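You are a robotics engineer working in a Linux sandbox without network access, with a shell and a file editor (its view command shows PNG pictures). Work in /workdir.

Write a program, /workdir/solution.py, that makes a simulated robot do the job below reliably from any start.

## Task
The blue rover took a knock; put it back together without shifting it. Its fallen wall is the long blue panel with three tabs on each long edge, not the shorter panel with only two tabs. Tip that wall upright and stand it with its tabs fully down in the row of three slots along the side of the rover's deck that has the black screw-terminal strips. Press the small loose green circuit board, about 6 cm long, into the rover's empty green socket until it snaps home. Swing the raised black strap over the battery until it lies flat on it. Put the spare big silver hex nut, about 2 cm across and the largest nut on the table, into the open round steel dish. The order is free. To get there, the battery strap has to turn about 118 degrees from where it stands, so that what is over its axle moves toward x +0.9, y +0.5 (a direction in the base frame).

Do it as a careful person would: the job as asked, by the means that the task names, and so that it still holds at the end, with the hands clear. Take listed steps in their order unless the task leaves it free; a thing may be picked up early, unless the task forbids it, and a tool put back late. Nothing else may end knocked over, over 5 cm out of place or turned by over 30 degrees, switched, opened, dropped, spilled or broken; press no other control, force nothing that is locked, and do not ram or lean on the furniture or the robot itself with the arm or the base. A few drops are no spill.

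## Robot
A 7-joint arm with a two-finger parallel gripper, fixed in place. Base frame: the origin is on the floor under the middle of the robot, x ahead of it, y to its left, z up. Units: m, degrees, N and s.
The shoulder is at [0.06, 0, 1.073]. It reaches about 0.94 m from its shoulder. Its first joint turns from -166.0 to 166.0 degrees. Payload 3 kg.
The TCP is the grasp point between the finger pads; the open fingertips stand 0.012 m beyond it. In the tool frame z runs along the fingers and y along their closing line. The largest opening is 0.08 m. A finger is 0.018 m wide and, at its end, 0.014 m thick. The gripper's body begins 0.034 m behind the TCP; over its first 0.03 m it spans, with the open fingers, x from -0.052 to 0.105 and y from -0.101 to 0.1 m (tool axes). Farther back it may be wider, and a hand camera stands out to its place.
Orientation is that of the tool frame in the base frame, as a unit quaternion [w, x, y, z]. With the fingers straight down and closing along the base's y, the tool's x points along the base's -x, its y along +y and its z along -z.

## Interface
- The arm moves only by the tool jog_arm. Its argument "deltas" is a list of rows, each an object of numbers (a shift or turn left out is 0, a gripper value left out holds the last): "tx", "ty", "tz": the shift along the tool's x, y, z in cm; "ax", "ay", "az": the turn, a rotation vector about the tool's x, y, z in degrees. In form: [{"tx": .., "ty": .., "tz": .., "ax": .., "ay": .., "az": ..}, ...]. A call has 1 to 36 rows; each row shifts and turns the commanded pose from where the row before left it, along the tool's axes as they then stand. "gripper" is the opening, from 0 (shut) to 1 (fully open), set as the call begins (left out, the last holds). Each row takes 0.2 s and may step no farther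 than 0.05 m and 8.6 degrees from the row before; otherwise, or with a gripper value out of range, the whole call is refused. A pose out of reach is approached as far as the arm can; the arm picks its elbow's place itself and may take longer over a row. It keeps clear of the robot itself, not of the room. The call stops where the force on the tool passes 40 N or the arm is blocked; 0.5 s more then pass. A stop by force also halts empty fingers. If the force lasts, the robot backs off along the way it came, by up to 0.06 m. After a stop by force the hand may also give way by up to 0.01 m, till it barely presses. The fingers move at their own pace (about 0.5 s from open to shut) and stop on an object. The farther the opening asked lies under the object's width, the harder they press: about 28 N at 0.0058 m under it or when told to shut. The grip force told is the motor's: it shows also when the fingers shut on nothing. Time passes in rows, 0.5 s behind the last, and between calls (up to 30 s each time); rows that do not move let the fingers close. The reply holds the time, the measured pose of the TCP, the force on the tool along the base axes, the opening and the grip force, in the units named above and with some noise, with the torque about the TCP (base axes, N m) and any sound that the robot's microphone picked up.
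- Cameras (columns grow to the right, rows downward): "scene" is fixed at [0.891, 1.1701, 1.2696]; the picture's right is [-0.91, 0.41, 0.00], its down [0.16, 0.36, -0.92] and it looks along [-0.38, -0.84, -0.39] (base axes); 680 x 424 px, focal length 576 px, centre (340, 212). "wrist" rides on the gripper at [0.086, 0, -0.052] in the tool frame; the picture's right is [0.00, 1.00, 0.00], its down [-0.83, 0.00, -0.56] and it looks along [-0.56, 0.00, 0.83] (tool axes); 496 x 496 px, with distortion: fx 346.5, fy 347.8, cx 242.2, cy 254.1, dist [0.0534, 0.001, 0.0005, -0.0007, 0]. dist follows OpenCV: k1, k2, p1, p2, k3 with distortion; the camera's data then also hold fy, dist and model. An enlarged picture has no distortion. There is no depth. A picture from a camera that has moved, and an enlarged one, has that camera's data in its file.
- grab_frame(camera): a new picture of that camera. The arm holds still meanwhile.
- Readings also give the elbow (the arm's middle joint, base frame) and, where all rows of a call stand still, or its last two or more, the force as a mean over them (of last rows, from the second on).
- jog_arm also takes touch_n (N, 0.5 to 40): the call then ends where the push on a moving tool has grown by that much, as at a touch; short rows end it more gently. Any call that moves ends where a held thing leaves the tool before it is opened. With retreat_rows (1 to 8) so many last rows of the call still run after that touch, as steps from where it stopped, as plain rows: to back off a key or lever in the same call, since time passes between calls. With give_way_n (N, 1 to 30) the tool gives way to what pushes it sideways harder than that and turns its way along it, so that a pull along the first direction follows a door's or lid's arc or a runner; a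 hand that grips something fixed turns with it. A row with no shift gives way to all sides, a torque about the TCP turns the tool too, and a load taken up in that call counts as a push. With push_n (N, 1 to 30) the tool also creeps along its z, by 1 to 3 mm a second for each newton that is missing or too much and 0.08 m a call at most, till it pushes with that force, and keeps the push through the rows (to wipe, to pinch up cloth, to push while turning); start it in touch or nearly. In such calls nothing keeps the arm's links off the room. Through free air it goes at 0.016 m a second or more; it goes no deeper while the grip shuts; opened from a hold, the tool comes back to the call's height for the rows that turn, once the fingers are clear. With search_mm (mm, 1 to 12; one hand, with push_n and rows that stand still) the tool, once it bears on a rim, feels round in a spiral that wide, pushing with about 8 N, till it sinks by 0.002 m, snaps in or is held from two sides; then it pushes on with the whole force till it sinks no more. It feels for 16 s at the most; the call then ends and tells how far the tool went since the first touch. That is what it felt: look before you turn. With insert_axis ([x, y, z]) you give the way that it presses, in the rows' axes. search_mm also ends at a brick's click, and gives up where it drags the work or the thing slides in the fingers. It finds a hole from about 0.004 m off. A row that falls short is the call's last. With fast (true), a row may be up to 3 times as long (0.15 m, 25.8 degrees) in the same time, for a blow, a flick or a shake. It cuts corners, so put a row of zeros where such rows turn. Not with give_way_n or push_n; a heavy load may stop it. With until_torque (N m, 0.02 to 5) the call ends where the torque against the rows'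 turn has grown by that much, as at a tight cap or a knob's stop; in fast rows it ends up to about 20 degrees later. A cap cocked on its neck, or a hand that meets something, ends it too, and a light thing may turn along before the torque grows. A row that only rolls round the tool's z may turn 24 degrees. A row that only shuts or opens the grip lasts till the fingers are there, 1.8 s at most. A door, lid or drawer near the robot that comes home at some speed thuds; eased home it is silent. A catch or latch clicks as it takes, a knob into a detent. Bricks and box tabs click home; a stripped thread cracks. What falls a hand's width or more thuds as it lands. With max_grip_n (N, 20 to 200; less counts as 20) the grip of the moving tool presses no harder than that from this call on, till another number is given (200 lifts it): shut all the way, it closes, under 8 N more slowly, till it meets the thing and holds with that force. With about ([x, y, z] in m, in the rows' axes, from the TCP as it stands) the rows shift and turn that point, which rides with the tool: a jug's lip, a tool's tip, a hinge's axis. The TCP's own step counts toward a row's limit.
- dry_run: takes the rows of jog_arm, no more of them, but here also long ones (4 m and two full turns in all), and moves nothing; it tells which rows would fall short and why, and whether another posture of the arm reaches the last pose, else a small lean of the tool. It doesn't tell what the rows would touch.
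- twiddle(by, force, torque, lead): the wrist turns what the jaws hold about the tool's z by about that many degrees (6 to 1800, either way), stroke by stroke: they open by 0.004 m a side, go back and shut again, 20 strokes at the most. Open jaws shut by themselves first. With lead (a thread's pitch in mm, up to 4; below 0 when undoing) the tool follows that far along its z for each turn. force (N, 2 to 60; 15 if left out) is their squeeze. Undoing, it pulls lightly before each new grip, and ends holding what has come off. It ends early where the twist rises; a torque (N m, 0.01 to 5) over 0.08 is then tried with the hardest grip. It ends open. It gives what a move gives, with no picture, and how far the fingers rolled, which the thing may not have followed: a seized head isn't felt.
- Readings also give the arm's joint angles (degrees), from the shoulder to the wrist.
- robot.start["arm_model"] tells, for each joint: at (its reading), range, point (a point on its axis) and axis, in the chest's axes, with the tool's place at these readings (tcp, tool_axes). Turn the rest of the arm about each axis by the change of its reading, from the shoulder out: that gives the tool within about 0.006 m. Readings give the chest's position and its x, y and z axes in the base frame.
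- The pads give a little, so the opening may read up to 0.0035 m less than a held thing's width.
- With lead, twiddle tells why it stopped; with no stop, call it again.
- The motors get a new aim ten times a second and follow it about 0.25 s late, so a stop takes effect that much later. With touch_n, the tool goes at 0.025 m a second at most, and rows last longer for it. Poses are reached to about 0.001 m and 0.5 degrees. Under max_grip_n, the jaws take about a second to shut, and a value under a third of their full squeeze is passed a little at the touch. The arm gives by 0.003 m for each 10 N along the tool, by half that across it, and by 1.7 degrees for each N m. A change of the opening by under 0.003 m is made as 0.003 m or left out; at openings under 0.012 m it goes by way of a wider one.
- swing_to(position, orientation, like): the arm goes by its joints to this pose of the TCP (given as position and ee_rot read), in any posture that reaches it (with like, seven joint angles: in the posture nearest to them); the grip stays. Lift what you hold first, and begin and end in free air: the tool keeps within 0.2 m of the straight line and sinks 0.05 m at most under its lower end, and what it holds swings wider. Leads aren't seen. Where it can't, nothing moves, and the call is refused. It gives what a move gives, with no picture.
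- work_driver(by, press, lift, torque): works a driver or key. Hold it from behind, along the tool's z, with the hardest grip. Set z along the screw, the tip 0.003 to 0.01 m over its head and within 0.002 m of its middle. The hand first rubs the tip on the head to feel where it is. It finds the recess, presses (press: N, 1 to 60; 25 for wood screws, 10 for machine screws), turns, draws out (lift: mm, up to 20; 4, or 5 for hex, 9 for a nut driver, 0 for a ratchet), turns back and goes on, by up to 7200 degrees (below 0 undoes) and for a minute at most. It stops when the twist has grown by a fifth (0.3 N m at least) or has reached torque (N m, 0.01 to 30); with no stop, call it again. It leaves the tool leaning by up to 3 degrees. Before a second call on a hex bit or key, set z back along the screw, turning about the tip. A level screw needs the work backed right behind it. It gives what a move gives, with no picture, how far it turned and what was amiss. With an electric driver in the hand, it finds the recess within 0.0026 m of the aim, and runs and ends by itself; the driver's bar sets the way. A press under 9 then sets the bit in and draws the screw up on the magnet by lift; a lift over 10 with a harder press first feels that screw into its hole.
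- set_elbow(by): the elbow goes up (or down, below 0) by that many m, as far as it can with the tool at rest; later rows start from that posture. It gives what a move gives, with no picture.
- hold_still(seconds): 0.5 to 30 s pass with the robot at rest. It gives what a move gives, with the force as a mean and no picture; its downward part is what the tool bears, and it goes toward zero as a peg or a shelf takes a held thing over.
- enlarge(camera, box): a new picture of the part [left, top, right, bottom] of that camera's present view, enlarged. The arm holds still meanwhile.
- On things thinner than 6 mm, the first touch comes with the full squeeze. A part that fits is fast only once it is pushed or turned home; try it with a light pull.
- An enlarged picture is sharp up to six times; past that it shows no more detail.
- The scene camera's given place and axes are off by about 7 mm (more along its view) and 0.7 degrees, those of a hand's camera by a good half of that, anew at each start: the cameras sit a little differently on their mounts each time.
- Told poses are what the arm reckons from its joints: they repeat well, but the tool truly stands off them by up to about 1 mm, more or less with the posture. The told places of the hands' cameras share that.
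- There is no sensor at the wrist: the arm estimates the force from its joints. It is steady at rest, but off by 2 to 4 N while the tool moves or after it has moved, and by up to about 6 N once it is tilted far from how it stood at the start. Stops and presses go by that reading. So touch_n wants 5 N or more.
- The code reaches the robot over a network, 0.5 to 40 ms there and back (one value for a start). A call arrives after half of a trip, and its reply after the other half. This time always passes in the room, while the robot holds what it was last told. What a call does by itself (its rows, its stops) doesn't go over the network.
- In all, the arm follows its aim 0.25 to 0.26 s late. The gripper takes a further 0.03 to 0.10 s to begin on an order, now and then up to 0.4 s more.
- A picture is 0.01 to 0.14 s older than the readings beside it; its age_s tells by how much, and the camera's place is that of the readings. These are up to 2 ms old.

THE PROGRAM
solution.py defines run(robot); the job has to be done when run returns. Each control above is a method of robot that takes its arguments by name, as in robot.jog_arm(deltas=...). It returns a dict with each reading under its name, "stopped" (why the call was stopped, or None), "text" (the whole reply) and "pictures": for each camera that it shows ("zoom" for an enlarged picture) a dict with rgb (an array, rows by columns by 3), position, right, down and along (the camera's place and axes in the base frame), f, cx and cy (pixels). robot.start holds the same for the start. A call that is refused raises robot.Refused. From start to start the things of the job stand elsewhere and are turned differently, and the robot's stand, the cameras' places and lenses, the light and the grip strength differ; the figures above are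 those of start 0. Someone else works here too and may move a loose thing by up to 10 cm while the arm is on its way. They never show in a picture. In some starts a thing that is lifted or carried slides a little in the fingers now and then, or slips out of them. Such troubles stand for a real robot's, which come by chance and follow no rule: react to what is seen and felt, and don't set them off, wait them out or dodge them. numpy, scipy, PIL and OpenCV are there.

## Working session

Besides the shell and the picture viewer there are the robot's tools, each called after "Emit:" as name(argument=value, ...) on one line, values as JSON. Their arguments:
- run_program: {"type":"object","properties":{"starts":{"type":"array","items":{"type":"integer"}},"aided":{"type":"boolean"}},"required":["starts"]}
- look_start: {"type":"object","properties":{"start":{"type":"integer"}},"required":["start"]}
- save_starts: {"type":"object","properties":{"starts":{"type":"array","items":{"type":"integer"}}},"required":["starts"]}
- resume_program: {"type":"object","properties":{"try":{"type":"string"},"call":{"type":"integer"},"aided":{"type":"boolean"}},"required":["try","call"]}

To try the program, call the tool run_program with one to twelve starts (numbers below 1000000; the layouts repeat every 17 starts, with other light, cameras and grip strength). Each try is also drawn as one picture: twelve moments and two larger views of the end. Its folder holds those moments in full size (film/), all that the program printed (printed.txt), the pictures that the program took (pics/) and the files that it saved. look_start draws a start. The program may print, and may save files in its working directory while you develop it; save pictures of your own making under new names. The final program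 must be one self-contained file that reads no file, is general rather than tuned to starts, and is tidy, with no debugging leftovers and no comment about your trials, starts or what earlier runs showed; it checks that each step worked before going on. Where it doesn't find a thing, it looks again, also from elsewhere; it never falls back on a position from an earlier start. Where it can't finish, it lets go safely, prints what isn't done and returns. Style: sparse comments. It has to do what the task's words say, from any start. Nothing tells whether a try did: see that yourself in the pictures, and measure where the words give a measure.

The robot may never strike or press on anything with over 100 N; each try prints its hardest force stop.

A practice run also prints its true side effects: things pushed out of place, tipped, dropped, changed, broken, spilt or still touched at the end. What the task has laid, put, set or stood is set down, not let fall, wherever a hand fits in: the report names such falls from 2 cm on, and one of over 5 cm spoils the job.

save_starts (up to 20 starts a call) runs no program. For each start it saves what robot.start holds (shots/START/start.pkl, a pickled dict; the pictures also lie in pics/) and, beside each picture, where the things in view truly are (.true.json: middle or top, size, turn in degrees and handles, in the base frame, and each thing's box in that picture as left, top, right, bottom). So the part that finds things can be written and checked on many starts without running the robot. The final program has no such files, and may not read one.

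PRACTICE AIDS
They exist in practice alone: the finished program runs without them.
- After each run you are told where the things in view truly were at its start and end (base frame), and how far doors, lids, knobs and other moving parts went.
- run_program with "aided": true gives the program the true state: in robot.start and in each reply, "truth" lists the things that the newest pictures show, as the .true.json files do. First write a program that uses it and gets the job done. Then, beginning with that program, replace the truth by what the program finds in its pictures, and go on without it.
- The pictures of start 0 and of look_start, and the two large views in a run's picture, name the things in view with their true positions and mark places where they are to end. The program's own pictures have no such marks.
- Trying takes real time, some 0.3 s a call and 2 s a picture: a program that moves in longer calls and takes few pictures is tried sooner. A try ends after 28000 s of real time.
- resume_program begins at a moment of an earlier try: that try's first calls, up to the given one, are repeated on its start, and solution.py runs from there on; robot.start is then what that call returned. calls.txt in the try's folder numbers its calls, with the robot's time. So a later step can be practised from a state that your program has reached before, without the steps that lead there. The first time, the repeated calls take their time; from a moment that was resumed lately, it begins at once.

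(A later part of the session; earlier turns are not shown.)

```bash
cd /workdir; cat src/c_vision.py
```

```text
# ---------------------------------------------------------------- pictures

EDGE_CONTRAST = np.array([0.12, 0.1, 0.12, 0.05, 0.12, 0.05])


def told_place(picture):
    axes = np.array([picture['right'], picture['down'], picture['along']]).T
    return Pose(1000 * np.array(picture['position']), Rotation.from_matrix(axes).as_matrix())


class View:
    def __init__(self, picture, camera, gap=None):
        self.camera, self.gap = camera, gap
        self.focal = np.array([picture['f'], picture.get('fy', picture['f'])])
        self.centre = np.array([picture['cx'], picture['cy']]) - 0.5
        self.dist = picture.get('dist', [0] * 5)
        self.size = np.array(picture['rgb'].shape[1::-1])
        self.rgb = np.float32(picture['rgb'])

    def project(self, points, camera=None):
        q = (camera or self.camera).inverse()(points)
        x, y = (q[:, :2] / q[:, 2:].clip(1)).T
        k1, k2, p1, p2, k3 = self.dist
        rr = x * x + y * y
        gain = 1 + rr * (k1 + rr * (k2 + rr * k3))
        bent = np.c_[x * gain + 2 * p1 * x * y + p2 * (rr + 2 * x * x),
                     y * gain + 2 * p2 * x * y + p1 * (rr + 2 * y * y)]
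        return bent * self.focal + self.centre

    def shows(self, points):
        """Which points lie in the picture and clear of the fingers."""
        pixels, (x, y, z) = self.project(points), self.camera.inverse()(points).T
        inside = (z > 10) & (pixels > 3).all(1) & (pixels < self.size - 4).all(1)
        if self.gap is not None:
            inside &= (y < 0.265 * z) | (abs(x) < z * (self.gap - 4) / 210)
        return inside

    def sample(self, pixels, blur=0):
        rgb = cv2.GaussianBlur(self.rgb, (0, 0), blur) if blur > 0.5 else self.rgb
        return cv2.remap(rgb, np.float32(pixels), None, cv2.INTER_LINEAR, borderMode=cv2.BORDER_REPLICATE)

    def pixels_per_mm(self, points):
        return self.focal[0] / self.camera.inverse()(points)[..., 2].clip(10)

    def cast(self, pixels, plane):
        """Where the pixels of an enlarged picture meet the plane, in its axes."""
        eye = plane.inverse() @ self.camera
        rays = np.c_[(pixels - self.centre) / self.focal, np.ones(len(pixels))] @ eye.R.T
        return eye.p - rays * eye.p[2] / rays[:, 2:]

    def plan(self, middle, half, cell):
        """The picture laid onto the level plane through middle: (points, colours, what is in view)."""
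        ticks = np.arange(-half, half + cell / 2, cell)
        points, shape = lattice(ticks, ticks, [0]) + middle, (len(ticks), len(ticks))
        blur = 0.4 * cell * self.pixels_per_mm(middle)
        rgb = self.sample(self.project(points).reshape(*shape, 2), blur)
        return points.reshape(*shape, 3), rgb, self.shows(points).reshape(shape)

    def match(self, shape, pose, reach):
        """Seeks each edge of the shape in the picture, up to reach to either side of where it should be."""
        edges = shape(pose.inverse()(self.camera.p))
        edges = edges[self.shows(pose(edges[:, :3]))]
        if not len(edges):
            return np.zeros((0, 9))
        points, kind, rows = edges[:, :3], edges[:, 6].astype(int), np.arange(len(edges))
        pixels, scale = self.project(pose(points)), self.pixels_per_mm(pose(points))
        tangent = self.project(pose(points + 0.1 * edges[:, 3:6])) - pixels
        tangent /= np.linalg.norm(tangent, axis=1, keepdims=True) + 1e-9
        left = tangent[:, ::-1] * [1, -1]
        span = int(np.clip(reach * np.median(scale), 3, 70))
        steps = np.arange(-span - 8, span + 9)
        across = pixels[:, None] + steps[:, None] * left[:, None]
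        profile = np.mean([self.sample(across + k * tangent[:, None]) for k in range(-2, 3)], 0)
        r, g, b = np.moveaxis(profile + [0, 10, 10], 2, 0)
        slope = 3.5 * gaussian_filter1d(np.dstack([-r / b, -r / g, np.log(g + 10)]), 1.2, axis=1, order=1)
        stroke = np.clip(0.7 * np.median(scale), 1, 4)
        ridge = -3 * stroke ** 2 * gaussian_filter1d(r, stroke, order=2) / b.mean(1, keepdims=True)
        answer = np.dstack([slope, -slope[..., 2], ridge, abs(slope[..., 2])])[rows, :, kind] / EDGE_CONTRAST[kind, None]
        best = (answer * np.exp(-(steps / span) ** 2) * (abs(steps) <= span)).argmax(1)
        found = answer[rows, best] > 1
        # Colour ratios tell which edge it is; the plain gradient tells where it lies without bias.
        sharp = np.linalg.norm(gaussian_filter1d(profile, 1, axis=1, order=1), axis=2)
        sharp = np.where(kind[:, None] == LINE, ridge, sharp)
        for _ in range(3):
            best += np.argmax([sharp[rows, best + k] for k in (-1, 0, 1)], 0) - 1
        before, at, after = (sharp[rows, best + k] for k in (-1, 0, 1))
        offset = steps[best] + (0.5 * (before - after) / np.minimum(before - 2 * at + after, -1e-6)).clip(-1, 1)
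        return np.c_[points, pixels + offset[:, None] * left, left, scale, found]


def misses(view, marks, pose, camera=None):
    return ((view.project(pose(marks[:, :3]), camera) - marks[:, 3:5]) * marks[:, 5:7]).sum(1)


def fit(views, shape, pose, slack, reaches, mount_slack=(0,) * 6):
    """Moves the shape onto its edges in the views, each way by about its slack.

    Returns its pose and the correction to the camera's mount, which is also applied to the views."""
    slack, mount = np.r_[slack, mount_slack], Pose()
    basis = np.eye(12)[slack > 0]
    for reach in reaches:
        marks = [view.match(shape, pose, reach) for view in views]
        found, scale = np.vstack(marks)[:, 8], np.vstack(marks)[:, 7]

        def errors(x):
            return np.concatenate([misses(v, m, pose.nudged(*x[:6]), v.camera.nudged(*x[6:]))
                                   for v, m in zip(views, marks)])

        start, noise = errors(np.zeros(12)), np.maximum(0.8, 0.3 * reach * scale)
        jacobian = np.stack([(errors(0.01 * b) - start) / 0.01 for b in basis], 1)
        step = np.zeros(len(basis))
        for spread in (4, 2, 1.5, 1, 1, 1):
            weight = found / noise ** 2 / (1 + ((start + jacobian @ step) / (spread * noise)) ** 2) ** 2
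            step = -np.linalg.solve(jacobian.T * weight @ jacobian + np.diag((basis @ slack) ** -2.0),
                                    jacobian.T * weight @ start)
        step = step @ basis
        pose, mount = pose.nudged(*step[:6]), mount.nudged(*step[6:])
        for view in views:
            view.camera = view.camera.nudged(*step[6:])
    return pose, mount


def agreement(views, shape, pose, within=0.6):
    """The share of the shape's edges in view that the pictures bear out."""
    hits = []
    for view in views:
        marks = view.match(shape, pose, 2 * within)
        hits += list((abs(misses(view, marks, pose)) < np.maximum(1, within * marks[:, 7])) * marks[:, 8])
    return np.mean(hits) if len(hits) > 25 else 0.0


def sliding(pose, shift, turn):
    """The slack of a thing that rests on a level top."""
    upright = abs(pose.R[2]).round()
    return np.r_[shift * (1 - upright), turn * upright]


def best_fit(views, shape, guesses, reaches, within, slack=None):
    poses = [fit(views, shape, guess, slack or sliding(guess, reaches[0], 5), reaches)[0] for guess in guesses]
    return max(((agreement(views, shape, pose, within), pose) for pose in poses),
               key=lambda pair: pair[0], default=(0.0, None))


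def hull_in(view, points):
    pixels = view.project(points).clip(-5000, 5000)
    return pixels[cv2.convexHull(np.float32(pixels), returnPoints=False)[:, 0]]


def fit_to_colour(views, points, kind, guesses, floor, other):
    """Poses over the floor, the best first, in which the points span all of the colour and no more.

    What shows of that colour within the other points belongs to another thing."""
    gaps, rims = [], []
    for view in views:
        mask = np.uint8(tint(view.rgb, kind) > 0.5)
        gaps.append((cv2.distanceTransform(1 - mask, cv2.DIST_L2, 5) - 1.5).clip(0))
        cv2.fillConvexPoly(mask, np.int32(hull_in(view, other)), 0)
        mask = cv2.morphologyEx(mask, cv2.MORPH_OPEN, np.ones((5, 5)))
        rim = np.argwhere(cv2.morphologyEx(mask, cv2.MORPH_GRADIENT, np.ones((2, 2))))[:, ::-1]
        rim = rim[apart(rim, view.centre) < 210]
        rims.append(rim[::len(rim) // 60 + 1])

    def errors(step, guess):
        placed = guess.nudged(*step)(points)
        parts = [3 * (floor - placed[:, 2]).clip(0)]
        for view, gap, rim in zip(views, gaps, rims):
            hull = hull_in(view, placed)
            sides = np.roll(hull, -1, 0) - hull
            parts.append((cross2(rim[:, None] - hull, sides) / (apart(sides, 0) + 1e-9)).max(1).clip(0))
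            parts.append(np.where(view.shows(placed), map_coordinates(gap, view.project(placed).T[::-1], order=1), 4))
        return np.concatenate(parts)

    def refined(pose):
        for tolerance in (20, 2):
            result = least_squares(errors, np.zeros(6), loss='cauchy', f_scale=tolerance, max_nfev=20, args=(pose,))
            pose = pose.nudged(*result.x)
        return result.cost, pose

    for _ in range(3):
        poses = [pose for _, pose in sorted(map(refined, guesses), key=lambda pair: pair[0])]
        guesses = flips(poses[0]) + flips(poses[1])
    return poses


def peaks(score, count, radius, least):
    score = score.copy()
    for _ in range(count):
        row, column = np.unravel_index(score.argmax(), score.shape)
        if score[row, column] < least:
            return
        yield row, column
        cv2.circle(score, (int(column), int(row)), int(radius), -1, -1)


def tint(rgb, kind):
    r, g, b = np.moveaxis(np.log(rgb + 20), -1, 0)
    return ((b - r - 0.15) / 0.4 if kind == BLUE else (g - np.maximum(r, b) - 0.05) / 0.12).clip(0, 1)


def find_patches(view, middle, half, kind, size, least, count=3):
    """Level poses of oblong patches of a colour, the likeliest first."""
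    cell, border = max(size) / 40, max(6, min(size) / 6)
    points, rgb, shown = view.plan(middle, half, cell)
    colour = tint(rgb, kind) * shown
    ticks = np.arange(-34, 35) * cell
    yaws, scores = np.arange(0, 180, 4), []
    for yaw in yaws:
        local = level((0, 0, 0), -yaw)(lattice(ticks, ticks, [0]))[:, :2]
        outside = (abs(local) - np.divide(size, 2)).max(1).reshape(len(ticks), -1)
        inner, rim = (0.5 - outside / cell).clip(0, 1), (outside > cell) & (outside < cell + border)
        scores.append(cv2.filter2D(colour, -1, inner / inner.sum() - rim / rim.sum(), borderType=cv2.BORDER_CONSTANT))
    scores = np.array(scores)
    return [level(points[at], yaws[scores[:, at[0], at[1]].argmax()])
            for at in peaks(scores.max(0), count, 28, least)]


def find_rings(view, middle, half, radii, least, count):
    """Middles of round things with edges at these radii, the likeliest first."""
    cell = max(radii) / 12 if max(radii) < 20 else max(radii) / 30
    points, rgb, shown = view.plan(middle, half, cell)
    dx, dy = (cv2.Sobel(np.log(rgb[..., 1] + 20), cv2.CV_32F, *order, scale=0.25) for order in ((1, 0), (0, 1)))
    power = (dx * dx + dy * dy + 0.06 ** 2) / (shown + 1e-9)
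    ticks = np.arange(-int(max(radii) / cell) - 3, int(max(radii) / cell) + 4)
    x, y = np.meshgrid(ticks, ticks)
    ring = sum(np.exp(-(np.hypot(x, y) - radius / cell) ** 2) for radius in radii)
    angle = 2 * np.arctan2(y, x)
    score = (cv2.filter2D(np.float32((dx * dx - dy * dy) / power), -1, ring * np.cos(angle) / ring.sum())
             + cv2.filter2D(np.float32(2 * dx * dy / power), -1, ring * np.sin(angle) / ring.sum()))
    return [points[at] for at in peaks(score, count, max(radii) / cell, least)]


def features(view):
    grey = cv2.cvtColor(np.uint8(255 * (view.rgb / 255) ** 0.6), cv2.COLOR_RGB2GRAY)
    spots, keys = cv2.SIFT_create(contrastThreshold=0.02).detectAndCompute(grey, None)
    if len(spots) < 2:
        return np.zeros((0, 2)), np.zeros((0, 128), np.float32)
    return cv2.KeyPoint_convert(spots) - 0.25, keys


class Print:
    """The markings of a flat face, learnt from one picture so that it can be found among clutter."""

    def __init__(self, view, pose, height, half_size):
        pixels, keys = features(view)
        points = view.cast(pixels, pose.nudged(z=height)) + height * UP
        inside = (abs(points[:, :2]) < half_size).all(1)
        self.points, self.keys = points[inside], keys[inside]

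    def pairs(self, view):
        pixels, keys = features(view)
        matches = [pair[0] for pair in cv2.BFMatcher().knnMatch(self.keys, keys, k=2)
                   if pair and pair[0].distance < 0.8 * pair[1].distance]
        points, pixels = self.points[[m.queryIdx for m in matches]], pixels[[m.trainIdx for m in matches]]
        if len(matches) >= 10:
            mapping, good = cv2.estimateAffine2D(np.float32(points[:, :2]), pixels, ransacReprojThreshold=7)
            if good.sum() >= 10 and np.linalg.det(mapping[:, :2]) < -3:
                return view, points[good[:, 0] > 0], pixels[good[:, 0] > 0]
        return None

    def find(self, views, height):
        """The face's pose, if it shows in the views; it lies roughly level at about that height."""
        found = [pairs for pairs in map(self.pairs, views) if pairs]
        if not found:
            return None
        view, points, pixels = found[0]
        seen = view.cast(pixels, Pose(height * UP))
        turn = ((seen - seen.mean(0))[:, :2] @ [1, 1j] * ((points - points.mean(0))[:, :2] @ [1, -1j])).sum()
        start = level(seen.mean(0) + height * UP, np.angle(turn, deg=True)).nudged(*-points.mean(0))

        def errors(x):
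            return np.concatenate([(view.project(start.nudged(*x)(points)) - pixels).ravel()
                                   for view, points, pixels in found] + [x[3:5] / 10])

        return start.nudged(*least_squares(errors, np.zeros(6), loss='soft_l1').x)


class Part:
    """A loose thing: its shape, and how to guess at its poses in a picture of a level top."""

    def __init__(self, name, shape, guess, radius, reaches, within, least):
        self.name, self.shape, self.guess, self.radius = name, shape, guess, radius
        self.reaches, self.within, self.least = reaches, within, least
        self.pose = self.view = self.width = None
        self.blocked = 0

    def confirm(self, views, guesses, slack=None):
        """Takes on the pose that fits best, if it fits well."""
        score, pose = best_fit(views, self.shape, guesses, self.reaches, self.within, slack)
        if score >= self.least:
            self.pose, self.view = pose, views[0]
        return score >= self.least


def flips(pose):
    return [pose.nudged(rz=yaw).nudged(rx=roll) for yaw in (0, 180) for roll in (0, 180)]


def guess_wall(view, middle, half):
    return [flips(patch.nudged(z=SHEET / 2 - 8)) for patch in find_patches(view, middle + UP * 8, half, BLUE, (255, 62), 0.4, 2)]


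def guess_board(view, middle, half):
    return [[patch.nudged(rz=yaw) for yaw in (0, 180)]
            for patch in find_patches(view, middle + UP * BOARD.half, half, GREEN, (52, 21), 0.25, 3)]


def guess_nut(view, middle, half):
    return [[level(point - 2 * UP, yaw) for yaw in range(0, 60, 10)]
            for point in find_rings(view, middle + 6 * UP, half, (9, NUT_BORE), 0.12, 4)]


def guess_dish(view, middle, half):
    return [[Pose(point - DISH_HEIGHT * UP)]
            for point in find_rings(view, middle + DISH_HEIGHT * UP, half, (DISH_RADIUS,), 0.15, 3)]
```

```bash
cd /workdir; cat src/d_arm.py
```

```text
# ---------------------------------------------------------------- the arm

SHOULDER = np.array([60.0, 0.0, 1073.0])
FINGERTIP, FULL_GAP, CAMERA_LEAN = 12.4, 80.0, 34.2
CRUISE = BENCH_HEIGHT + DECK_HEIGHT + 150
HAND_POINTS = np.vstack([lattice((-34, 0, 34), np.linspace(-101, 101, 9), (-34, -65, -100)),
                         lattice((-52, 52, 80, 105), (-22, 22), (-34, -70))])


def hand(position, yaw, lean=0.0):
    """Fingers down and the camera looking toward yaw; lean tips the camera toward straight down."""
    return level(position, yaw).nudged(ry=180 + lean)


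def azimuth(position):
    return bearing(position - SHOULDER)


def hand_angles(pose):
    """Yaw and lean, the yaw counted within the range of the last joint."""
    middle = azimuth(pose.p) + 46
    return np.array([middle + wrap(bearing(pose.R[:, 1]) - 90 - middle),
                     np.degrees(np.arctan2(pose.R[2, 0], -pose.R[2, 2]))])


def rows_through(start, way, step, turn):
    rows = []
    for goal in way:
        change = start.inverse() @ goal
        count = int(max(np.linalg.norm(change.p) / step, np.linalg.norm(change.twist) / turn)) + 1
        spin = change.twist / count
        for i in range(count):
            shift = change.p @ Pose().nudged(0, 0, 0, *spin * i).R / count / 10
            rows.append(dict(zip(('tx', 'ty', 'tz', 'ax', 'ay', 'az'), map(float, (*shift, *spin)))))
        start = goal
    return rows


def route(start, goal, height, laden=True):
    """Up to that height, across, and down to the goal; an empty hand makes wide turns upright."""
    first, last = (pose + UP * max(0, height - pose.p[2]) for pose in (start, goal))
    angles, change = hand_angles(first), hand_angles(last) - hand_angles(first)
    if apart(first.p, last.p) < 3 and abs(change).max() < 8:
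        return [goal]
    stops = np.linspace(0, 1, 3 + int(abs(change[0]) // 45))[1:-1]
    keep = (1, laden or abs(change[0]) < 60)
    return [first, *(hand(first.p + t * (last.p - first.p), *(angles + t * change) * keep) for t in stops), last, goal]


class Arm:
    def __init__(self, robot):
        self.robot, self.lens, self.sounds = robot, robot.start['pictures']['wrist'], ''
        self.read(robot.start)
        self.aim = self.pose
        self.mount = self.pose.inverse() @ told_place(self.lens)

    def read(self, reply):
        w, x, y, z = reply['ee_rot']
        self.pose = Pose(1000 * np.array(reply['position']), Rotation.from_quat([x, y, z, w]).as_matrix())
        self.gap, self.stopped, self.rested = 1000 * reply['width'], reply['stopped'], False
        self.joints = reply['joint angles']
        self.sounds += str(reply.get('heard') or '')

    def rest(self):
        if not self.rested:
            self.read(self.robot.hold_still(seconds=0.5))
            self.rested = True

    def jog(self, way, step, turn=7, **options):
        rows = rows_through(self.aim, way, step, turn)
        for i in range(0, len(rows), 36):
            self.read(self.robot.jog_arm(deltas=rows[i:i + 36], **options))
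            if self.stopped:
                break
        astray = self.stopped or np.linalg.norm(self.pose.p - way[-1].p) > 1.2
        self.aim = self.pose if astray else way[-1]

    def move(self, *way, step=40, **options):
        self.jog(way, step, **options)
        if self.stopped or np.linalg.norm(self.pose.p - way[-1].p) > 20:
            raise Trouble(f'a move ended early ({self.stopped})')

    def travel(self, goal, **options):
        self.move(*route(self.aim, goal, CRUISE, laden=False), **options)
        if goal.p[2] > CRUISE and abs(self.joints[2]) > 35:
            self.unwind()

    def unwind(self):
        """The elbow drifts sideways as the hand turns to and fro; this brings it back over the arm."""
        aim, heading = self.aim, azimuth(self.aim.p)
        like = [heading, 10, 0, self.joints[3], 0, self.joints[5], heading - hand_angles(aim)[0]]
        orientation = np.roll(Rotation.from_matrix(aim.R).as_quat(), 1)
        with suppress(self.robot.Refused):
            self.read(self.robot.swing_to(position=(aim.p / 1000).tolist(), orientation=orientation.tolist(),
                                          like=[float(angle) for angle in like]))
        if self.stopped:
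            self.aim = self.pose
            raise Trouble(f'a swing ended early ({self.stopped})')

    def reaches(self, goal, *onward):
        rows = rows_through(self.aim, route(self.aim, goal, CRUISE, laden=False) + list(onward), 2000, 90)
        return 'would fall short: row' not in self.robot.dry_run(deltas=rows)['text']

    def settle(self, goal, within=0.3, lever=40):
        """Closes in on the goal till points up to lever along the tool's x are within that of their places."""
        probes = np.array([(lever, 0, lever / 2), (-lever, 0, lever / 2)])
        self.move(goal, step=10)
        for _ in range(6):
            self.rest()
            if apart(self.pose(probes), goal(probes)).max() < within and abs(self.pose.p - goal.p)[2] < 0.7:
                break
            self.aim = self.pose
            self.move(goal.nudged(rz=1) + 2 * UP, goal)

    def feel_to(self, goal, beyond=0, short=3, down=-UP):
        """Creeps to the goal, or that far beyond it, till it touches; false if it is stopped too far short."""
        for force in (5, 7, 9):
            self.jog([goal + beyond * down], 1.4, touch_n=force)
            if 'left the tool' in str(self.stopped):
                raise Trouble('the load slipped out of the fingers')
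            if (goal.p - self.pose.p) @ down < short:
                return True
        return False

    def press(self, force):
        self.read(self.robot.jog_arm(deltas=[{}] * 5, push_n=force))
        # The command stays sunk by as much as the arm gives.
        self.aim = self.pose + UP * -0.3 * force

    def rub(self, x, y, force):
        """Slides by that much along the tool's x and y while it pushes along its z."""
        self.read(self.robot.jog_arm(deltas=[{'tx': x / 20, 'ty': y / 20}] * 2, push_n=force))
        self.aim = self.pose + UP * -0.3 * force

    def grip(self, gap):
        self.read(self.robot.jog_arm(deltas=[{}], gripper=gap / FULL_GAP))

    def looking_at(self, target, distance, yaw, lean=CAMERA_LEAN):
        tool = hand((0, 0, 0), yaw, lean)
        return tool + (target - (tool @ self.mount)([0, 0, distance]))

    def look_around(self, target, ways):
        """Pictures of the target from those of the (yaw, lean, distance) that the arm reaches."""
        views = []
        for yaw, lean, distance in ways:
            pose = self.looking_at(target, distance, yaw, lean)
            if self.reaches(pose):
                self.travel(pose, gripper=1.0)
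                views.append(self.look())
        return views

    def load_pattern(self):
        """The fine markings on the strip that runs from between the fingers toward the camera."""
        view = self.look()
        xs, ys = np.arange(0, 80, 0.25), np.arange(-4.5, 4.6, 0.25)
        red = view.sample(view.project(self.pose(lattice(xs, ys, [0]))).reshape(len(ys), len(xs), 2))[..., 0]
        fine, coarse = (cv2.GaussianBlur(np.log(red + 10), (0, 0), blur) for blur in (1, 4))
        return np.tanh(10 * (fine - coarse))

    def look(self, target=None, radius=0):
        """A picture from the wrist, enlarged to that radius about the target if one is given."""
        self.rest()
        camera = self.pose @ self.mount
        whole = View(self.lens, camera)
        half = np.inf if target is None else max(42, radius * whole.pixels_per_mm(target))
        if half > 220:
            return View(self.robot.grab_frame(camera='wrist')['pictures']['wrist'], camera, self.gap)
        middle = whole.project([target])[0].clip(half, whole.size - half)
        corners = [int(c) for c in (*middle - half, *middle + half)]
        return View(self.robot.enlarge(camera='wrist', box=corners)['pictures']['zoom'], camera, self.gap)
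```

```bash
cd /workdir; cat src/e_job.py
```

```text
# ---------------------------------------------------------------- the job

TRIES = 8
SPIRAL = np.array([(0.14 * angle * np.cos(angle), 0.14 * angle * np.sin(angle)) for angle in 3.5 * np.arange(40) ** 0.5])

Grasp = namedtuple('Grasp', 'tool width gap onward', defaults=[()])


class Job:
    def __init__(self, robot):
        self.arm, self.rover, self.bench = Arm(robot), None, BENCH_HEIGHT
        self.wall = Part('wall', WALL, guess_wall, 150, (12, 8, 4, 2, 1), 0.8, 0.7)
        self.board = Part('board', BOARD, guess_board, 38, (4, 2.5, 1.5, 0.7), 0.35, 0.6)
        self.nut = Part('nut', NUT, guess_nut, 20, (2.5, 1.5, 1, 0.6), 0.4, 0.75)
        self.dish = Part('dish', dish_edges, guess_dish, 60, (4, 3, 2, 1), 1.2, 0.5)
        self.load = self.held = self.put_down = None
        self.board_print = self.yard = self.wall_home = None
        self.strap_pressed = self.board_snapped = self.board_pressed = False

    def see_to(self, is_done, step):
        """Repeats the step till it is seen to be done; returns what is amiss if it never is."""
        amiss = 'it did not hold'
        for attempt in range(TRIES + 1):
            try:
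                if is_done():
                    return None
                if attempt < TRIES:
                    step()
            except (Trouble, self.arm.robot.Refused) as trouble:
                amiss = str(trouble)
                self.recover()
        return amiss

    def recover(self):
        """Sets down what is still in the fingers and lifts the hand clear."""
        arm = self.arm
        with suppress(Trouble, arm.robot.Refused):
            if self.put_down:
                arm.grip(0)
            if self.put_down and arm.gap > 1:
                far = apart(arm.aim.p, self.put_down.p) > 20
                arm.move(*route(arm.aim, self.put_down + 25 * UP, self.rover.p[2] + 90 if far else 0), step=15)
                arm.feel_to(self.put_down, 6, 20)
        with suppress(Trouble, arm.robot.Refused):
            self.let_go()

    # ---- finding things

    def look_down(self, spot, height, lean=CAMERA_LEAN):
        """Puts the camera straight over the spot, or as near to that as the arm reaches."""
        now = hand_angles(self.arm.aim)[0]
        for lean in (lean, 50):
            for yaw in sorted(azimuth(spot) + np.array([-90, 90, 135, 170]), key=lambda y: abs(y - now)):
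                pose = self.arm.looking_at(spot, height, yaw, lean)
                if self.arm.reaches(pose):
                    self.arm.travel(pose, gripper=1.0)
                    return True
        return False

    def spots_about(self, middle, spacing, height):
        """Places ahead of the robot and in its reach, to the left of middle first."""
        around = [level((*middle[:2], height), azimuth(middle) + angle)((spacing, 0, 0)) for angle in (110, 70, -110, -70, 0)]
        return [spot for spot in around if 380 < apart(spot, SHOULDER) < 850]

    def find_rover(self):
        arm, height = self.arm, BENCH_HEIGHT + DECK_HEIGHT
        picture = arm.robot.grab_frame(camera='scene')['pictures']['scene']
        ahead = np.array([600, 0, height])
        patches = find_patches(View(picture, told_place(picture)), ahead, 700, BLUE, DECK_SIZE, 0.1)
        spots = [patch.p for patch in patches if 300 < apart(patch.p, SHOULDER) < 850]
        spots += [ahead] + self.spots_about(ahead, 330, height)
        arm.move(arm.aim + 0.4 * (spots[0] - arm.aim.p) * [1, 1, 0])
        for spot in spots:
            for _ in range(2):
                if not self.look_down(spot, 380):
                    break
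                view = arm.look()
                patches = find_patches(view, spot, 280, BLUE, DECK_SIZE, 0.15, 1)
                if not patches:
                    break
                guesses = [patches[0].nudged(rz=yaw).nudged(*-DECK_MIDDLE) for yaw in range(0, 360, 90)]
                score, rover = best_fit([view], rover_edges, guesses, (14, 10, 6, 4, 2, 1), 1, (20, 20, 8, 0, 0, 5))
                if score > 0.7 and apart(rover(DECK_MIDDLE), spot) < 100:
                    return self.calibrate(rover, view)
                spot = patches[0].p
        raise Trouble('the rover was not found')

    def calibrate(self, rover, view):
        """Views of the deck from all sides give both the rover's pose and the camera's true mount."""
        arm, middle = self.arm, rover(DECK_MIDDLE)
        ways = np.array([(-80, 0, 270), (0, 0, 270), (90, 34, 260), (120, 0, 270), (170, 34, 340)])
        views = [view] + arm.look_around(middle, ways + (azimuth(middle), 0, 0))
        rover, correction = fit(views, rover_edges, rover, (20, 20, 8, 0, 0, 5),
                                (24, 18, 14, 11, 8, 6, 4, 3, 2, 1.5, 1), (4, 4, 8, 0.6, 0.6, 0.6))
        if agreement(views, rover_edges, rover, 1) < 0.7:
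            raise Trouble('the views of the rover disagree')
        arm.mount, self.rover, self.bench = arm.mount @ correction, rover, rover.p[2] - DECK_HEIGHT

    def measure_rover(self, over, *targets):
        """The rover as it shows from the posture of work, in which the arm's own errors cancel."""
        arm = self.arm
        poses = (hand(self.rover(over), self.rover.yaw + yaw) for yaw in (-90, 90))
        pose = next(filter(arm.reaches, poses), None)
        if pose is None:
            raise Trouble('the rover is out of reach')
        arm.travel(pose, gripper=1.0)
        views = [arm.look()] + [arm.look(self.rover(target), 50) for target in targets]
        score, rover = best_fit(views, rover_edges, [self.rover], (5, 3, 2, 1, 0.7), 0.6, (3, 3, 1, 0, 0, 0.5))
        if score < 0.6:
            self.find_rover()
            raise Trouble('the rover was not where it had been')
        return rover

    def seek(self, part, spot, half):
        """Looks for the part on the bench about the spot, from where the camera is."""
        for guesses in part.guess(self.arm.look(), np.array([*spot[:2], self.bench]), half):
            if self.off_deck(guesses[0].p) > 0 and part.confirm([self.arm.look(guesses[0].p, part.radius)], guesses):
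                return True
        return False

    def locate(self, part):
        known = [other.pose.p for other in (part, self.dish, self.nut) if other.pose]
        for spot in known[:2] + self.spots_about(self.rover(DECK_MIDDLE), 350, self.bench):
            spot = np.array([*spot[:2], self.bench])
            if self.look_down(spot, 390) and self.seek(part, spot, 280):
                return
        raise Trouble(f'the {part.name} was not found')

    def check_place(self, part):
        if not part.confirm([self.arm.look(part.pose.p, part.radius)], [part.pose]):
            raise Trouble(f'the {part.name} has left its place')

    def off_deck(self, points):
        return (abs(self.rover.inverse()(points) - DECK_MIDDLE)[..., :2] - np.divide(DECK_SIZE, 2)).max(-1)

    # ---- handling things

    def floor(self, points):
        """How high the bench, the rover or the dish may reach under each point."""
        fittings = np.where(self.rover.inverse()(points)[:, 0] > 12, 40, 8)
        heights = np.where(self.off_deck(points) < 28, DECK_HEIGHT + fittings, 3)
        if self.dish.pose:
            heights = np.maximum(heights, (apart(points, self.dish.pose.p) < DISH_RADIUS + 20) * (DISH_HEIGHT + 5))
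        return self.bench + heights

    def clear(self, tool):
        body = tool(HAND_POINTS)
        return (body[:, 2] > self.floor(body)).all()

    def approach(self, part, grasps, distance):
        """Stops that far short of a workable grasp, another one after each miss; returns it in the part's axes."""
        arm = self.arm
        workable = (g for g in grasps if all(map(self.clear, [g.tool, *g.onward[-1:]]))
                    and arm.reaches(g.tool.nudged(z=-distance), g.tool, *g.onward))
        workable = list(islice(workable, part.blocked + 1))
        if not workable:
            raise Trouble(f'there is no way to the {part.name}')
        tool, part.width, gap, _ = workable[part.blocked % len(workable)]
        arm.travel(tool.nudged(z=-distance), gripper=gap / FULL_GAP)
        return part.pose.inverse() @ tool

    def take(self, part, grasp, beyond=0):
        """Shuts the fingers on the part, the grasp given in its axes."""
        arm, tool = self.arm, part.pose @ grasp
        if not arm.feel_to(tool, beyond, down=tool.R[:, 2]):
            part.blocked += 1
            raise Trouble(f'something is in the way at the {part.name}')
        arm.grip(0)
        held = arm.pose.inverse() @ part.pose
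        self.load, self.held, self.put_down = part, held + (0, grasp.inverse().p[1] - held.p[1], 0), arm.pose
        part.pose = arm.pose @ self.held
        self.check_hold()

    def check_hold(self):
        if not -3.5 < self.arm.gap - self.load.width < 2.5:
            raise Trouble(f'the {self.load.name} is not in the fingers')

    def carry(self, *way):
        self.arm.move(*way, step=14)
        self.load.pose = self.arm.pose @ self.held
        self.check_hold()

    def let_go(self, rise=40):
        if self.load:
            self.load.pose = self.arm.pose @ self.held
        self.load = self.put_down = None
        self.arm.grip(min(self.arm.gap + 7, FULL_GAP))
        self.arm.move(self.arm.aim + rise * UP, step=10)

    # ---- the strap

    def strap_is_flat(self):
        if not (self.strap_pressed and self.look_down(self.rover(STRAP_AXLE + (25, 0, 0)), 230)):
            return False
        view = self.arm.look()
        green = [tint(view.sample(view.project(self.rover(STRAP_AXLE + lattice(range(12, 44, 3), ys, [3])))[None]),
                      GREEN).mean() for ys in (range(-6, 7, 3), range(-45, -25, 3))]
        return green[0] < 0.3 * green[1]

    def shut_strap(self):
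        arm = self.arm
        for yaw in (0, 180):
            way = [hand(self.rover(STRAP_AXLE + (x, 0, z + FINGERTIP)), self.rover.yaw + yaw)
                   for x, z in ((-50, 90), (-48, 34), (5, 34), (25, 28), (30, 12), (30, 3))]
            if arm.reaches(*way):
                break
        arm.travel(way[0], gripper=0.0)
        arm.move(way[1], step=10, touch_n=12)
        arm.move(*way[2:5], step=5, touch_n=12)
        if not arm.feel_to(way[5], 5):
            raise Trouble('the strap does not go down')
        arm.press(8)
        self.strap_pressed = True
        arm.move(way[5] + 70 * UP, step=15)

    # ---- the nut

    def nut_is_in_dish(self):
        self.locate(self.dish)
        floor = self.dish.pose.p + DISH_FLOOR * UP
        view = self.arm.look(floor, 40)
        return any(apart(guesses[0].p, floor) < 32 and self.nut.confirm([view], guesses)
                   for guesses in guess_nut(view, floor, 35))

    def stow_nut(self):
        arm, nut, dish = self.arm, self.nut, self.dish
        self.locate(nut)
        spot = np.array([*nut.pose.p[:2], self.bench + 0.7])
        tools = [hand(spot, nut.pose.yaw + turn, lean).nudged(z=-FINGERTIP - 0.15 * abs(lean))
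                 for lean in (0, -15) for turn in range(30, 360, 60)]

        def awkwardness(tool):
            crowding = max(0, DISH_RADIUS + 12 - apart(tool([(0, 24, 0), (0, -24, 0)]), dish.pose.p).min())
            return 20 * crowding + abs(hand_angles(tool) - (azimuth(spot) + 20, 0)) @ (1, 20)

        grasp = self.approach(nut, [Grasp(tool, NUT_FLATS, 28) for tool in sorted(tools, key=awkwardness)], 45)
        self.check_place(nut)
        self.take(nut, grasp)
        spot = dish.pose.p + UP * (DISH_FLOOR + 1)
        yaws = hand_angles(arm.aim)[0], azimuth(spot)
        drops = (hand(spot, yaw, lean).nudged(z=-FINGERTIP) for yaw, lean in zip(yaws, (0, -15)))
        drop = next((drop for drop in drops if arm.reaches(drop + 12 * (drop.p - SHOULDER) / 800)), None)
        if drop is None:
            raise Trouble('the dish is out of reach')
        self.carry(*route(arm.aim, drop + 30 * UP, drop.p[2] + 30))
        drop = dish.pose.inverse() @ drop
        self.check_place(dish)
        if not arm.feel_to(dish.pose @ drop, 5, 4):
            raise Trouble('something is in the way in the dish')
        self.let_go()

    # ---- the board

    def trace_board(self):
        """Finds the board by its print near where it was last; false if it does not show there."""
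        arm, board = self.arm, self.board
        height = self.rover(SEAT.p)[2] if self.off_deck(board.pose.p) < 20 else self.bench
        spot = np.array([*board.pose.p[:2], height])
        self.look_down(spot, 330 if height == self.bench else 230)
        for shift in sorted(lattice((-60, 0, 60), (-60, 0, 60), [0]), key=np.linalg.norm):
            pose = self.board_print.find([arm.look(spot + shift, 50)], height)
            if pose:
                views = [arm.look(pose.p, 40)]
                self.look_down(pose.p, 330 if height == self.bench else 230, 10)
                board.pose = self.board_print.find(views + [arm.look(pose.p, 40)], pose.p[2]) or pose
                return True
        return False

    def board_is_on(self, seat):
        off = seat.inverse() @ self.board.pose
        return np.linalg.norm(off.p[:2]) < 2.3 and off.tilt < 8 and abs(off.R[0, 1]) < 0.1

    def lay_board(self, seat, on_bench):
        arm, board = self.arm, self.board
        if on_bench:
            tools = [hand((*board.pose.p[:2], self.bench + FINGERTIP), board.pose.yaw + turn) for turn in (0, 180)]
            grasp = self.approach(board, [Grasp(tool, BOARD_WIDTH, 31) for tool in tools], 45)
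            self.check_place(board)
        else:
            tools = [board.pose @ hand(SHIELD + FINGERTIP * UP, turn) for turn in (0, 180, 90, -90)]
            tools.sort(key=lambda tool: abs(tool.R[2, 1]) // 0.1)
            grasp = self.approach(board, [Grasp(tool, SHIELD_WIDTH, 16) for tool in tools], 30)
            arm.settle(board.pose @ grasp.nudged(z=-10), 0.5, 0)
        self.take(board, grasp, 3.5)
        place = seat @ self.held.inverse()
        place = hand(place.p, hand_angles(place)[0])
        height = place.p[2] + (22 if apart(arm.pose.p, place.p) > 20 else 4)
        self.carry(*route(arm.aim + 4 * UP, place + 6 * UP, height))
        arm.settle(place + 6 * UP, 0.35, 25)
        self.check_hold()
        arm.feel_to(place, 3)
        self.let_go(25)

    def seat_board(self):
        arm, board = self.arm, self.board
        arm.sounds = ''
        seat = self.measure_rover(SEAT.p + 65 * UP, SEAT.p) @ SEAT
        thumb = hand(seat.p + UP * (FINGERTIP + 2.5), hand_angles(arm.aim)[0])
        on_bench = not (self.board_print and self.trace_board()) or board.pose.p[2] < self.bench + 4
        if on_bench:
            self.locate(board)
            self.board_print = self.board_print or Print(board.view, board.pose, 1.2, (25, 9.5))
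        if self.board_pressed or not self.board_is_on(seat):
            self.board_pressed = False
            self.lay_board(seat, on_bench)
            if not (self.trace_board() and self.board_is_on(seat)):
                raise Trouble('the board lies beside its seat')
        arm.travel(thumb + 20 * UP, gripper=0.0)
        arm.settle(thumb + 6 * UP, 0.5, 0)
        self.board_pressed = arm.feel_to(thumb, 4)
        for force in (10, 14, 18, 22, 26, 30):
            if self.board_pressed and 'snap' not in arm.sounds:
                arm.press(force)
        self.board_snapped = 'snap' in arm.sounds
        arm.move(thumb + 50 * UP, step=10)

    # ---- the wall

    def wall_laid(self, pose):
        """The wall let down onto the bench from this pose: on its tabs if they point downward, else flat."""
        spot = level((*pose.p[:2], self.bench), pose.yaw)
        if pose.R[2, 1] > 0.6:
            return spot.nudged(z=WALL_FOOT, rx=90)
        return spot.nudged(z=SHEET / 2, rx=0 if pose.R[2, 2] > 0 else 180)

    def wall_is_at(self, pose, within):
        return abs(self.wall.pose(WALL.points) - pose(WALL.points)).max() < within

    def trace_wall(self):
        """Finds the wall near where it was last, however it stands or leans; false if it does not show there."""
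        pose, ways = self.wall.pose, np.array([(60, 34, 360), (0, 0, 340), (70, 0, 340), (150, 0, 340)])
        for _ in range(2):
            spot = np.array([*pose.p[:2], self.bench + 60])
            views = self.arm.look_around(spot, ways + (azimuth(spot), 0, 0))
            if len(views) < 2:
                break
            guesses = [level(spot, pose.yaw).nudged(*shift, rz=turn).nudged(rx=roll)
                       for shift in lattice((-50, 50), (-50, 50), [0]) for turn in (0, 60, -60) for roll in (0, 90)]
            guesses = fit_to_colour(views, WALL.points, BLUE, guesses, self.bench, self.rover(DECK_CORNERS))
            score, pose = best_fit(views, WALL, guesses[:6], (10, 7, 4, 2, 1), 0.8, (8, 8, 8, 3, 3, 3))
            # Edges that lie against the deck's own blue do not show.
            if score > (0.42 if self.off_deck(pose.p) < 20 else 0.6):
                self.wall.pose = pose
                if self.wall_is_at(self.wall_laid(pose), 3):
                    self.wall.pose = self.wall_laid(pose)
                return True
        return False

    def find_wall(self):
        wall = self.wall
        if wall.pose:
            spot = np.array([*wall.pose.p[:2], self.bench])
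            if self.look_down(spot, 390) and self.seek(wall, spot, 280) or self.trace_wall():
                return
        self.locate(wall)
        if not self.yard:
            # The wall is tipped and turned where it was found lying, though well off the rover.
            self.yard = level(wall.pose.p, bearing(wall.pose.R[:, 1]) - 90)
            self.yard += self.way_out([wall.pose.p], 180)

    def way_out(self, points, distance):
        """The shortest shift that brings the points that far off the deck."""
        shifts = (length * sign * axis for length in range(0, 700, 5) for sign in (1, -1) for axis in self.rover.R.T[:2])
        return next(shift for shift in shifts if (self.off_deck(points + shift) > distance).all())

    def wall_in_yard(self):
        pose = self.wall.pose
        if self.wall_laid(pose).tilt < 45:
            return self.yard.nudged(ry=0 if pose.R[2, 2] > 0 else 180)
        turn = 0 if abs(wrap(pose.yaw - self.yard.yaw)) < 90 else 180
        return self.wall_laid(self.yard.nudged(y=-WALL_FOOT - SHEET / 2, rz=turn).nudged(rx=90))

    def wall_grasps(self):
        """By its faces if it stands, across it if it lies, else by a middle tab."""
        pose, grasps = self.wall.pose, []
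        along, across, normal = pose.R.T
        depth = -4 * normal[2]
        for side in (1, -1):
            if across[2] > 0.8:
                grasps.append(Grasp(pointing(pose((0, 19, 0)), -across, side * normal), SHEET, 36))
            if abs(normal[2]) > 0.8:
                grasps.append(Grasp(pointing(pose((0, 0, depth)), depth * normal, side * across), 72.7, FULL_GAP))
        for lean in (0, 30, -30, -55):
            for x, y, width in MIDDLE_TABS:
                for side in (1, -1):
                    tool = pointing((0, 0, 0), -UP, side * along).nudged(ry=lean)
                    tip = pose((x, y + np.sign(y) * 9 * abs(tool.R[:, 0] @ across), depth)) + UP * abs(lean * normal[2]) / 7
                    if np.sign(y) * across @ tool.R[:, 2] < 0.15:
                        grasps.append(Grasp(tool + tip, width, 56))
        return [grasp._replace(tool=grasp.tool.nudged(z=-FINGERTIP)) for grasp in grasps]

    def way_to_yard(self, tool):
        """The tool's poses as it draws the wall from under the deck, lifts it across, levels it and turns it."""
        wall, goal = self.wall.pose, self.wall_in_yard()
        grasp, points = wall.inverse() @ tool, wall(WALL.points)
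        out = self.way_out(points[points[:, 2] < self.rover.p[2] - 25], 30)
        across = (goal.p - wall.p - out) * [1, 1, 0]
        swept = np.vstack([points + out + t * across for t in np.linspace(0, 1, 15)])
        lifted = tool + out + UP * max(8, (self.floor(swept) - swept[:, 2]).max() + 15)
        levelled, place = self.wall_laid(wall + out + across) @ grasp + 35 * UP, goal @ grasp
        return [tool + 3 * UP, tool + 3 * UP + out, lifted, lifted + across, levelled,
                *route(levelled, place + 25 * UP, levelled.p[2]), place]

    def shift_wall(self):
        """Brings the wall back to the yard from where it was put or where it fell."""
        arm, wall = self.arm, self.wall
        grasp = self.approach(wall, (g._replace(onward=self.way_to_yard(g.tool)) for g in self.wall_grasps()), 40)
        if self.wall_is_at(self.wall_laid(wall.pose), 1):
            self.check_place(wall)
        self.take(wall, grasp)
        way, self.put_down = self.way_to_yard(arm.pose), None
        self.carry(*way[:2])
        self.put_down = way[-1]
        self.carry(*way[2:-1])
        arm.feel_to(way[-1], 6, 20)
        self.let_go(60)

    def tip_wall(self):
        arm, wall = self.arm, self.wall
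        x, _, width = MIDDLE_TABS[0]
        tool = hand(wall.pose((x, 33.4, 0)), bearing(wall.pose.R[:, 1]), 35).nudged(z=-FINGERTIP)
        grasp = self.approach(wall, [Grasp(tool, width, 56)], 50)
        self.check_place(wall)
        self.take(wall, grasp)
        self.put_down, tool = None, wall.pose @ grasp
        hinge = level(wall.pose((0, -WALL_FOOT, 0)) - UP * SHEET / 2, bearing(wall.pose.R[:, 1]) - 90)
        swings = [hinge.nudged(rx=angle) @ hinge.inverse() for angle in range(0, 91, 6)]
        upright = swings[-1] @ wall.pose
        self.carry(*[swing @ tool + 3 * UP for swing in swings])
        arm.feel_to(swings[-1] @ tool, 5)
        self.load, wall.pose = None, upright
        arm.grip(58)
        arm.move(arm.aim.nudged(z=-20) + 30 * UP, arm.aim.nudged(z=-20) + 80 * UP, step=15)

    def check_seat_in_hand(self, pattern):
        match = cv2.matchTemplate(self.arm.load_pattern(), pattern[4:-4, 40:-40], cv2.TM_CCOEFF_NORMED)
        if abs(match.max(0).argmax() - 40) > 5:
            raise Trouble('the wall has slid in the fingers')

    def slot_wall(self):
        arm, wall = self.arm, self.wall
        rover = self.measure_rover((0, 15, 75), (0, 55, 0), (0, -25, 0))
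        home = rover @ WALL_HOME
        tools = [hand(wall.pose((0, 31.5, 0)), wall.pose.yaw + turn) for turn in (0, 180)]
        change = home @ wall.pose.inverse()
        grasp = self.approach(wall, (Grasp(tool, SHEET, 40) for tool in tools if arm.reaches(change @ tool)), 40)
        self.check_place(wall)
        self.take(wall, grasp)
        pattern = arm.load_pattern()
        seen, _ = fit([arm.look()], WALL, arm.pose @ self.held, (0, 0, 1, 0, 0.3, 0), (1.5, 1, 0.6, 0.4))
        self.held = arm.pose.inverse() @ seen
        place = home @ self.held.inverse()
        place, over = hand(place.p, hand_angles(place)[0]), (SHEET + 15) * UP
        turned = Pose(arm.aim.p, place.R)
        self.carry(*route(arm.aim, turned + 30 * UP, turned.p[2] + 30))
        self.put_down = turned
        self.check_seat_in_hand(pattern)
        lead = rover.R[:, 1] * ((turned.p - place.p) @ rover.R[:, 1])
        for share in (1, 0.5, 0):
            self.carry(place + over + share * lead)
            self.check_seat_in_hand(pattern)
        arm.settle(place + (SHEET + 3) * UP, 0.3, 85)
        self.check_hold()
        if not arm.feel_to(place + SHEET * UP, 4):
            raise Trouble('something is in the way over the slots')
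        for step in np.diff(SPIRAL, axis=0):
            if arm.pose.p[2] < place.p[2] + SHEET - 2.5:
                break
            arm.rub(*step, 5)
        arm.aim = arm.pose
        if not arm.feel_to(place + (arm.pose.p - place.p) * [1, 1, 0], 3, 2):
            raise Trouble('the tabs do not go into the slots')
        arm.press(8)
        self.wall_home = home
        self.let_go(50)

    def stand_wall(self):
        self.wall_home = None
        self.find_wall()
        if not self.wall_is_at(self.wall_in_yard(), 20) or not self.wall_is_at(self.wall_laid(self.wall.pose), 1):
            self.shift_wall()
            self.find_wall()
            if not self.wall_is_at(self.wall_in_yard(), 20):
                raise Trouble('the wall did not stay where it was put')
        if self.wall.pose.tilt < 45:
            self.tip_wall()
        self.slot_wall()

    def wall_is_home(self):
        if not self.wall_home:
            return False
        home, yaw = self.wall_home, self.rover.yaw + 180
        views = self.arm.look_around(home.p, ((yaw, 10, 270), (yaw, -10, 270)))
        score, pose = best_fit(views, wall_top_edges, [home], (6, 4, 2, 1), 0.8, (2, 4, 1, 0.5, 0.5, 2))
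        return score > 0.6 and abs((home.inverse() @ pose)(WALL.points) - WALL.points).max() < 4


def run(robot):
    job = Job(robot)
    amiss = job.see_to(lambda: job.rover, job.find_rover)
    if amiss:
        print('Nothing is done:', amiss)
        return
    steps = {'the strap is not shut': (job.strap_is_flat, job.shut_strap),
             'the nut is not in the dish': (job.nut_is_in_dish, job.stow_nut),
             'the board is not in its socket': (lambda: job.board_snapped, job.seat_board),
             'the wall is not in its slots': (job.wall_is_home, job.stand_wall)}
    # The second round checks that all still holds.
    for _ in range(2):
        faults = {name: job.see_to(*step) for name, step in steps.items()}
    for name, amiss in faults.items():
        if amiss:
            print(f'Not done, {name}: {amiss}')
```

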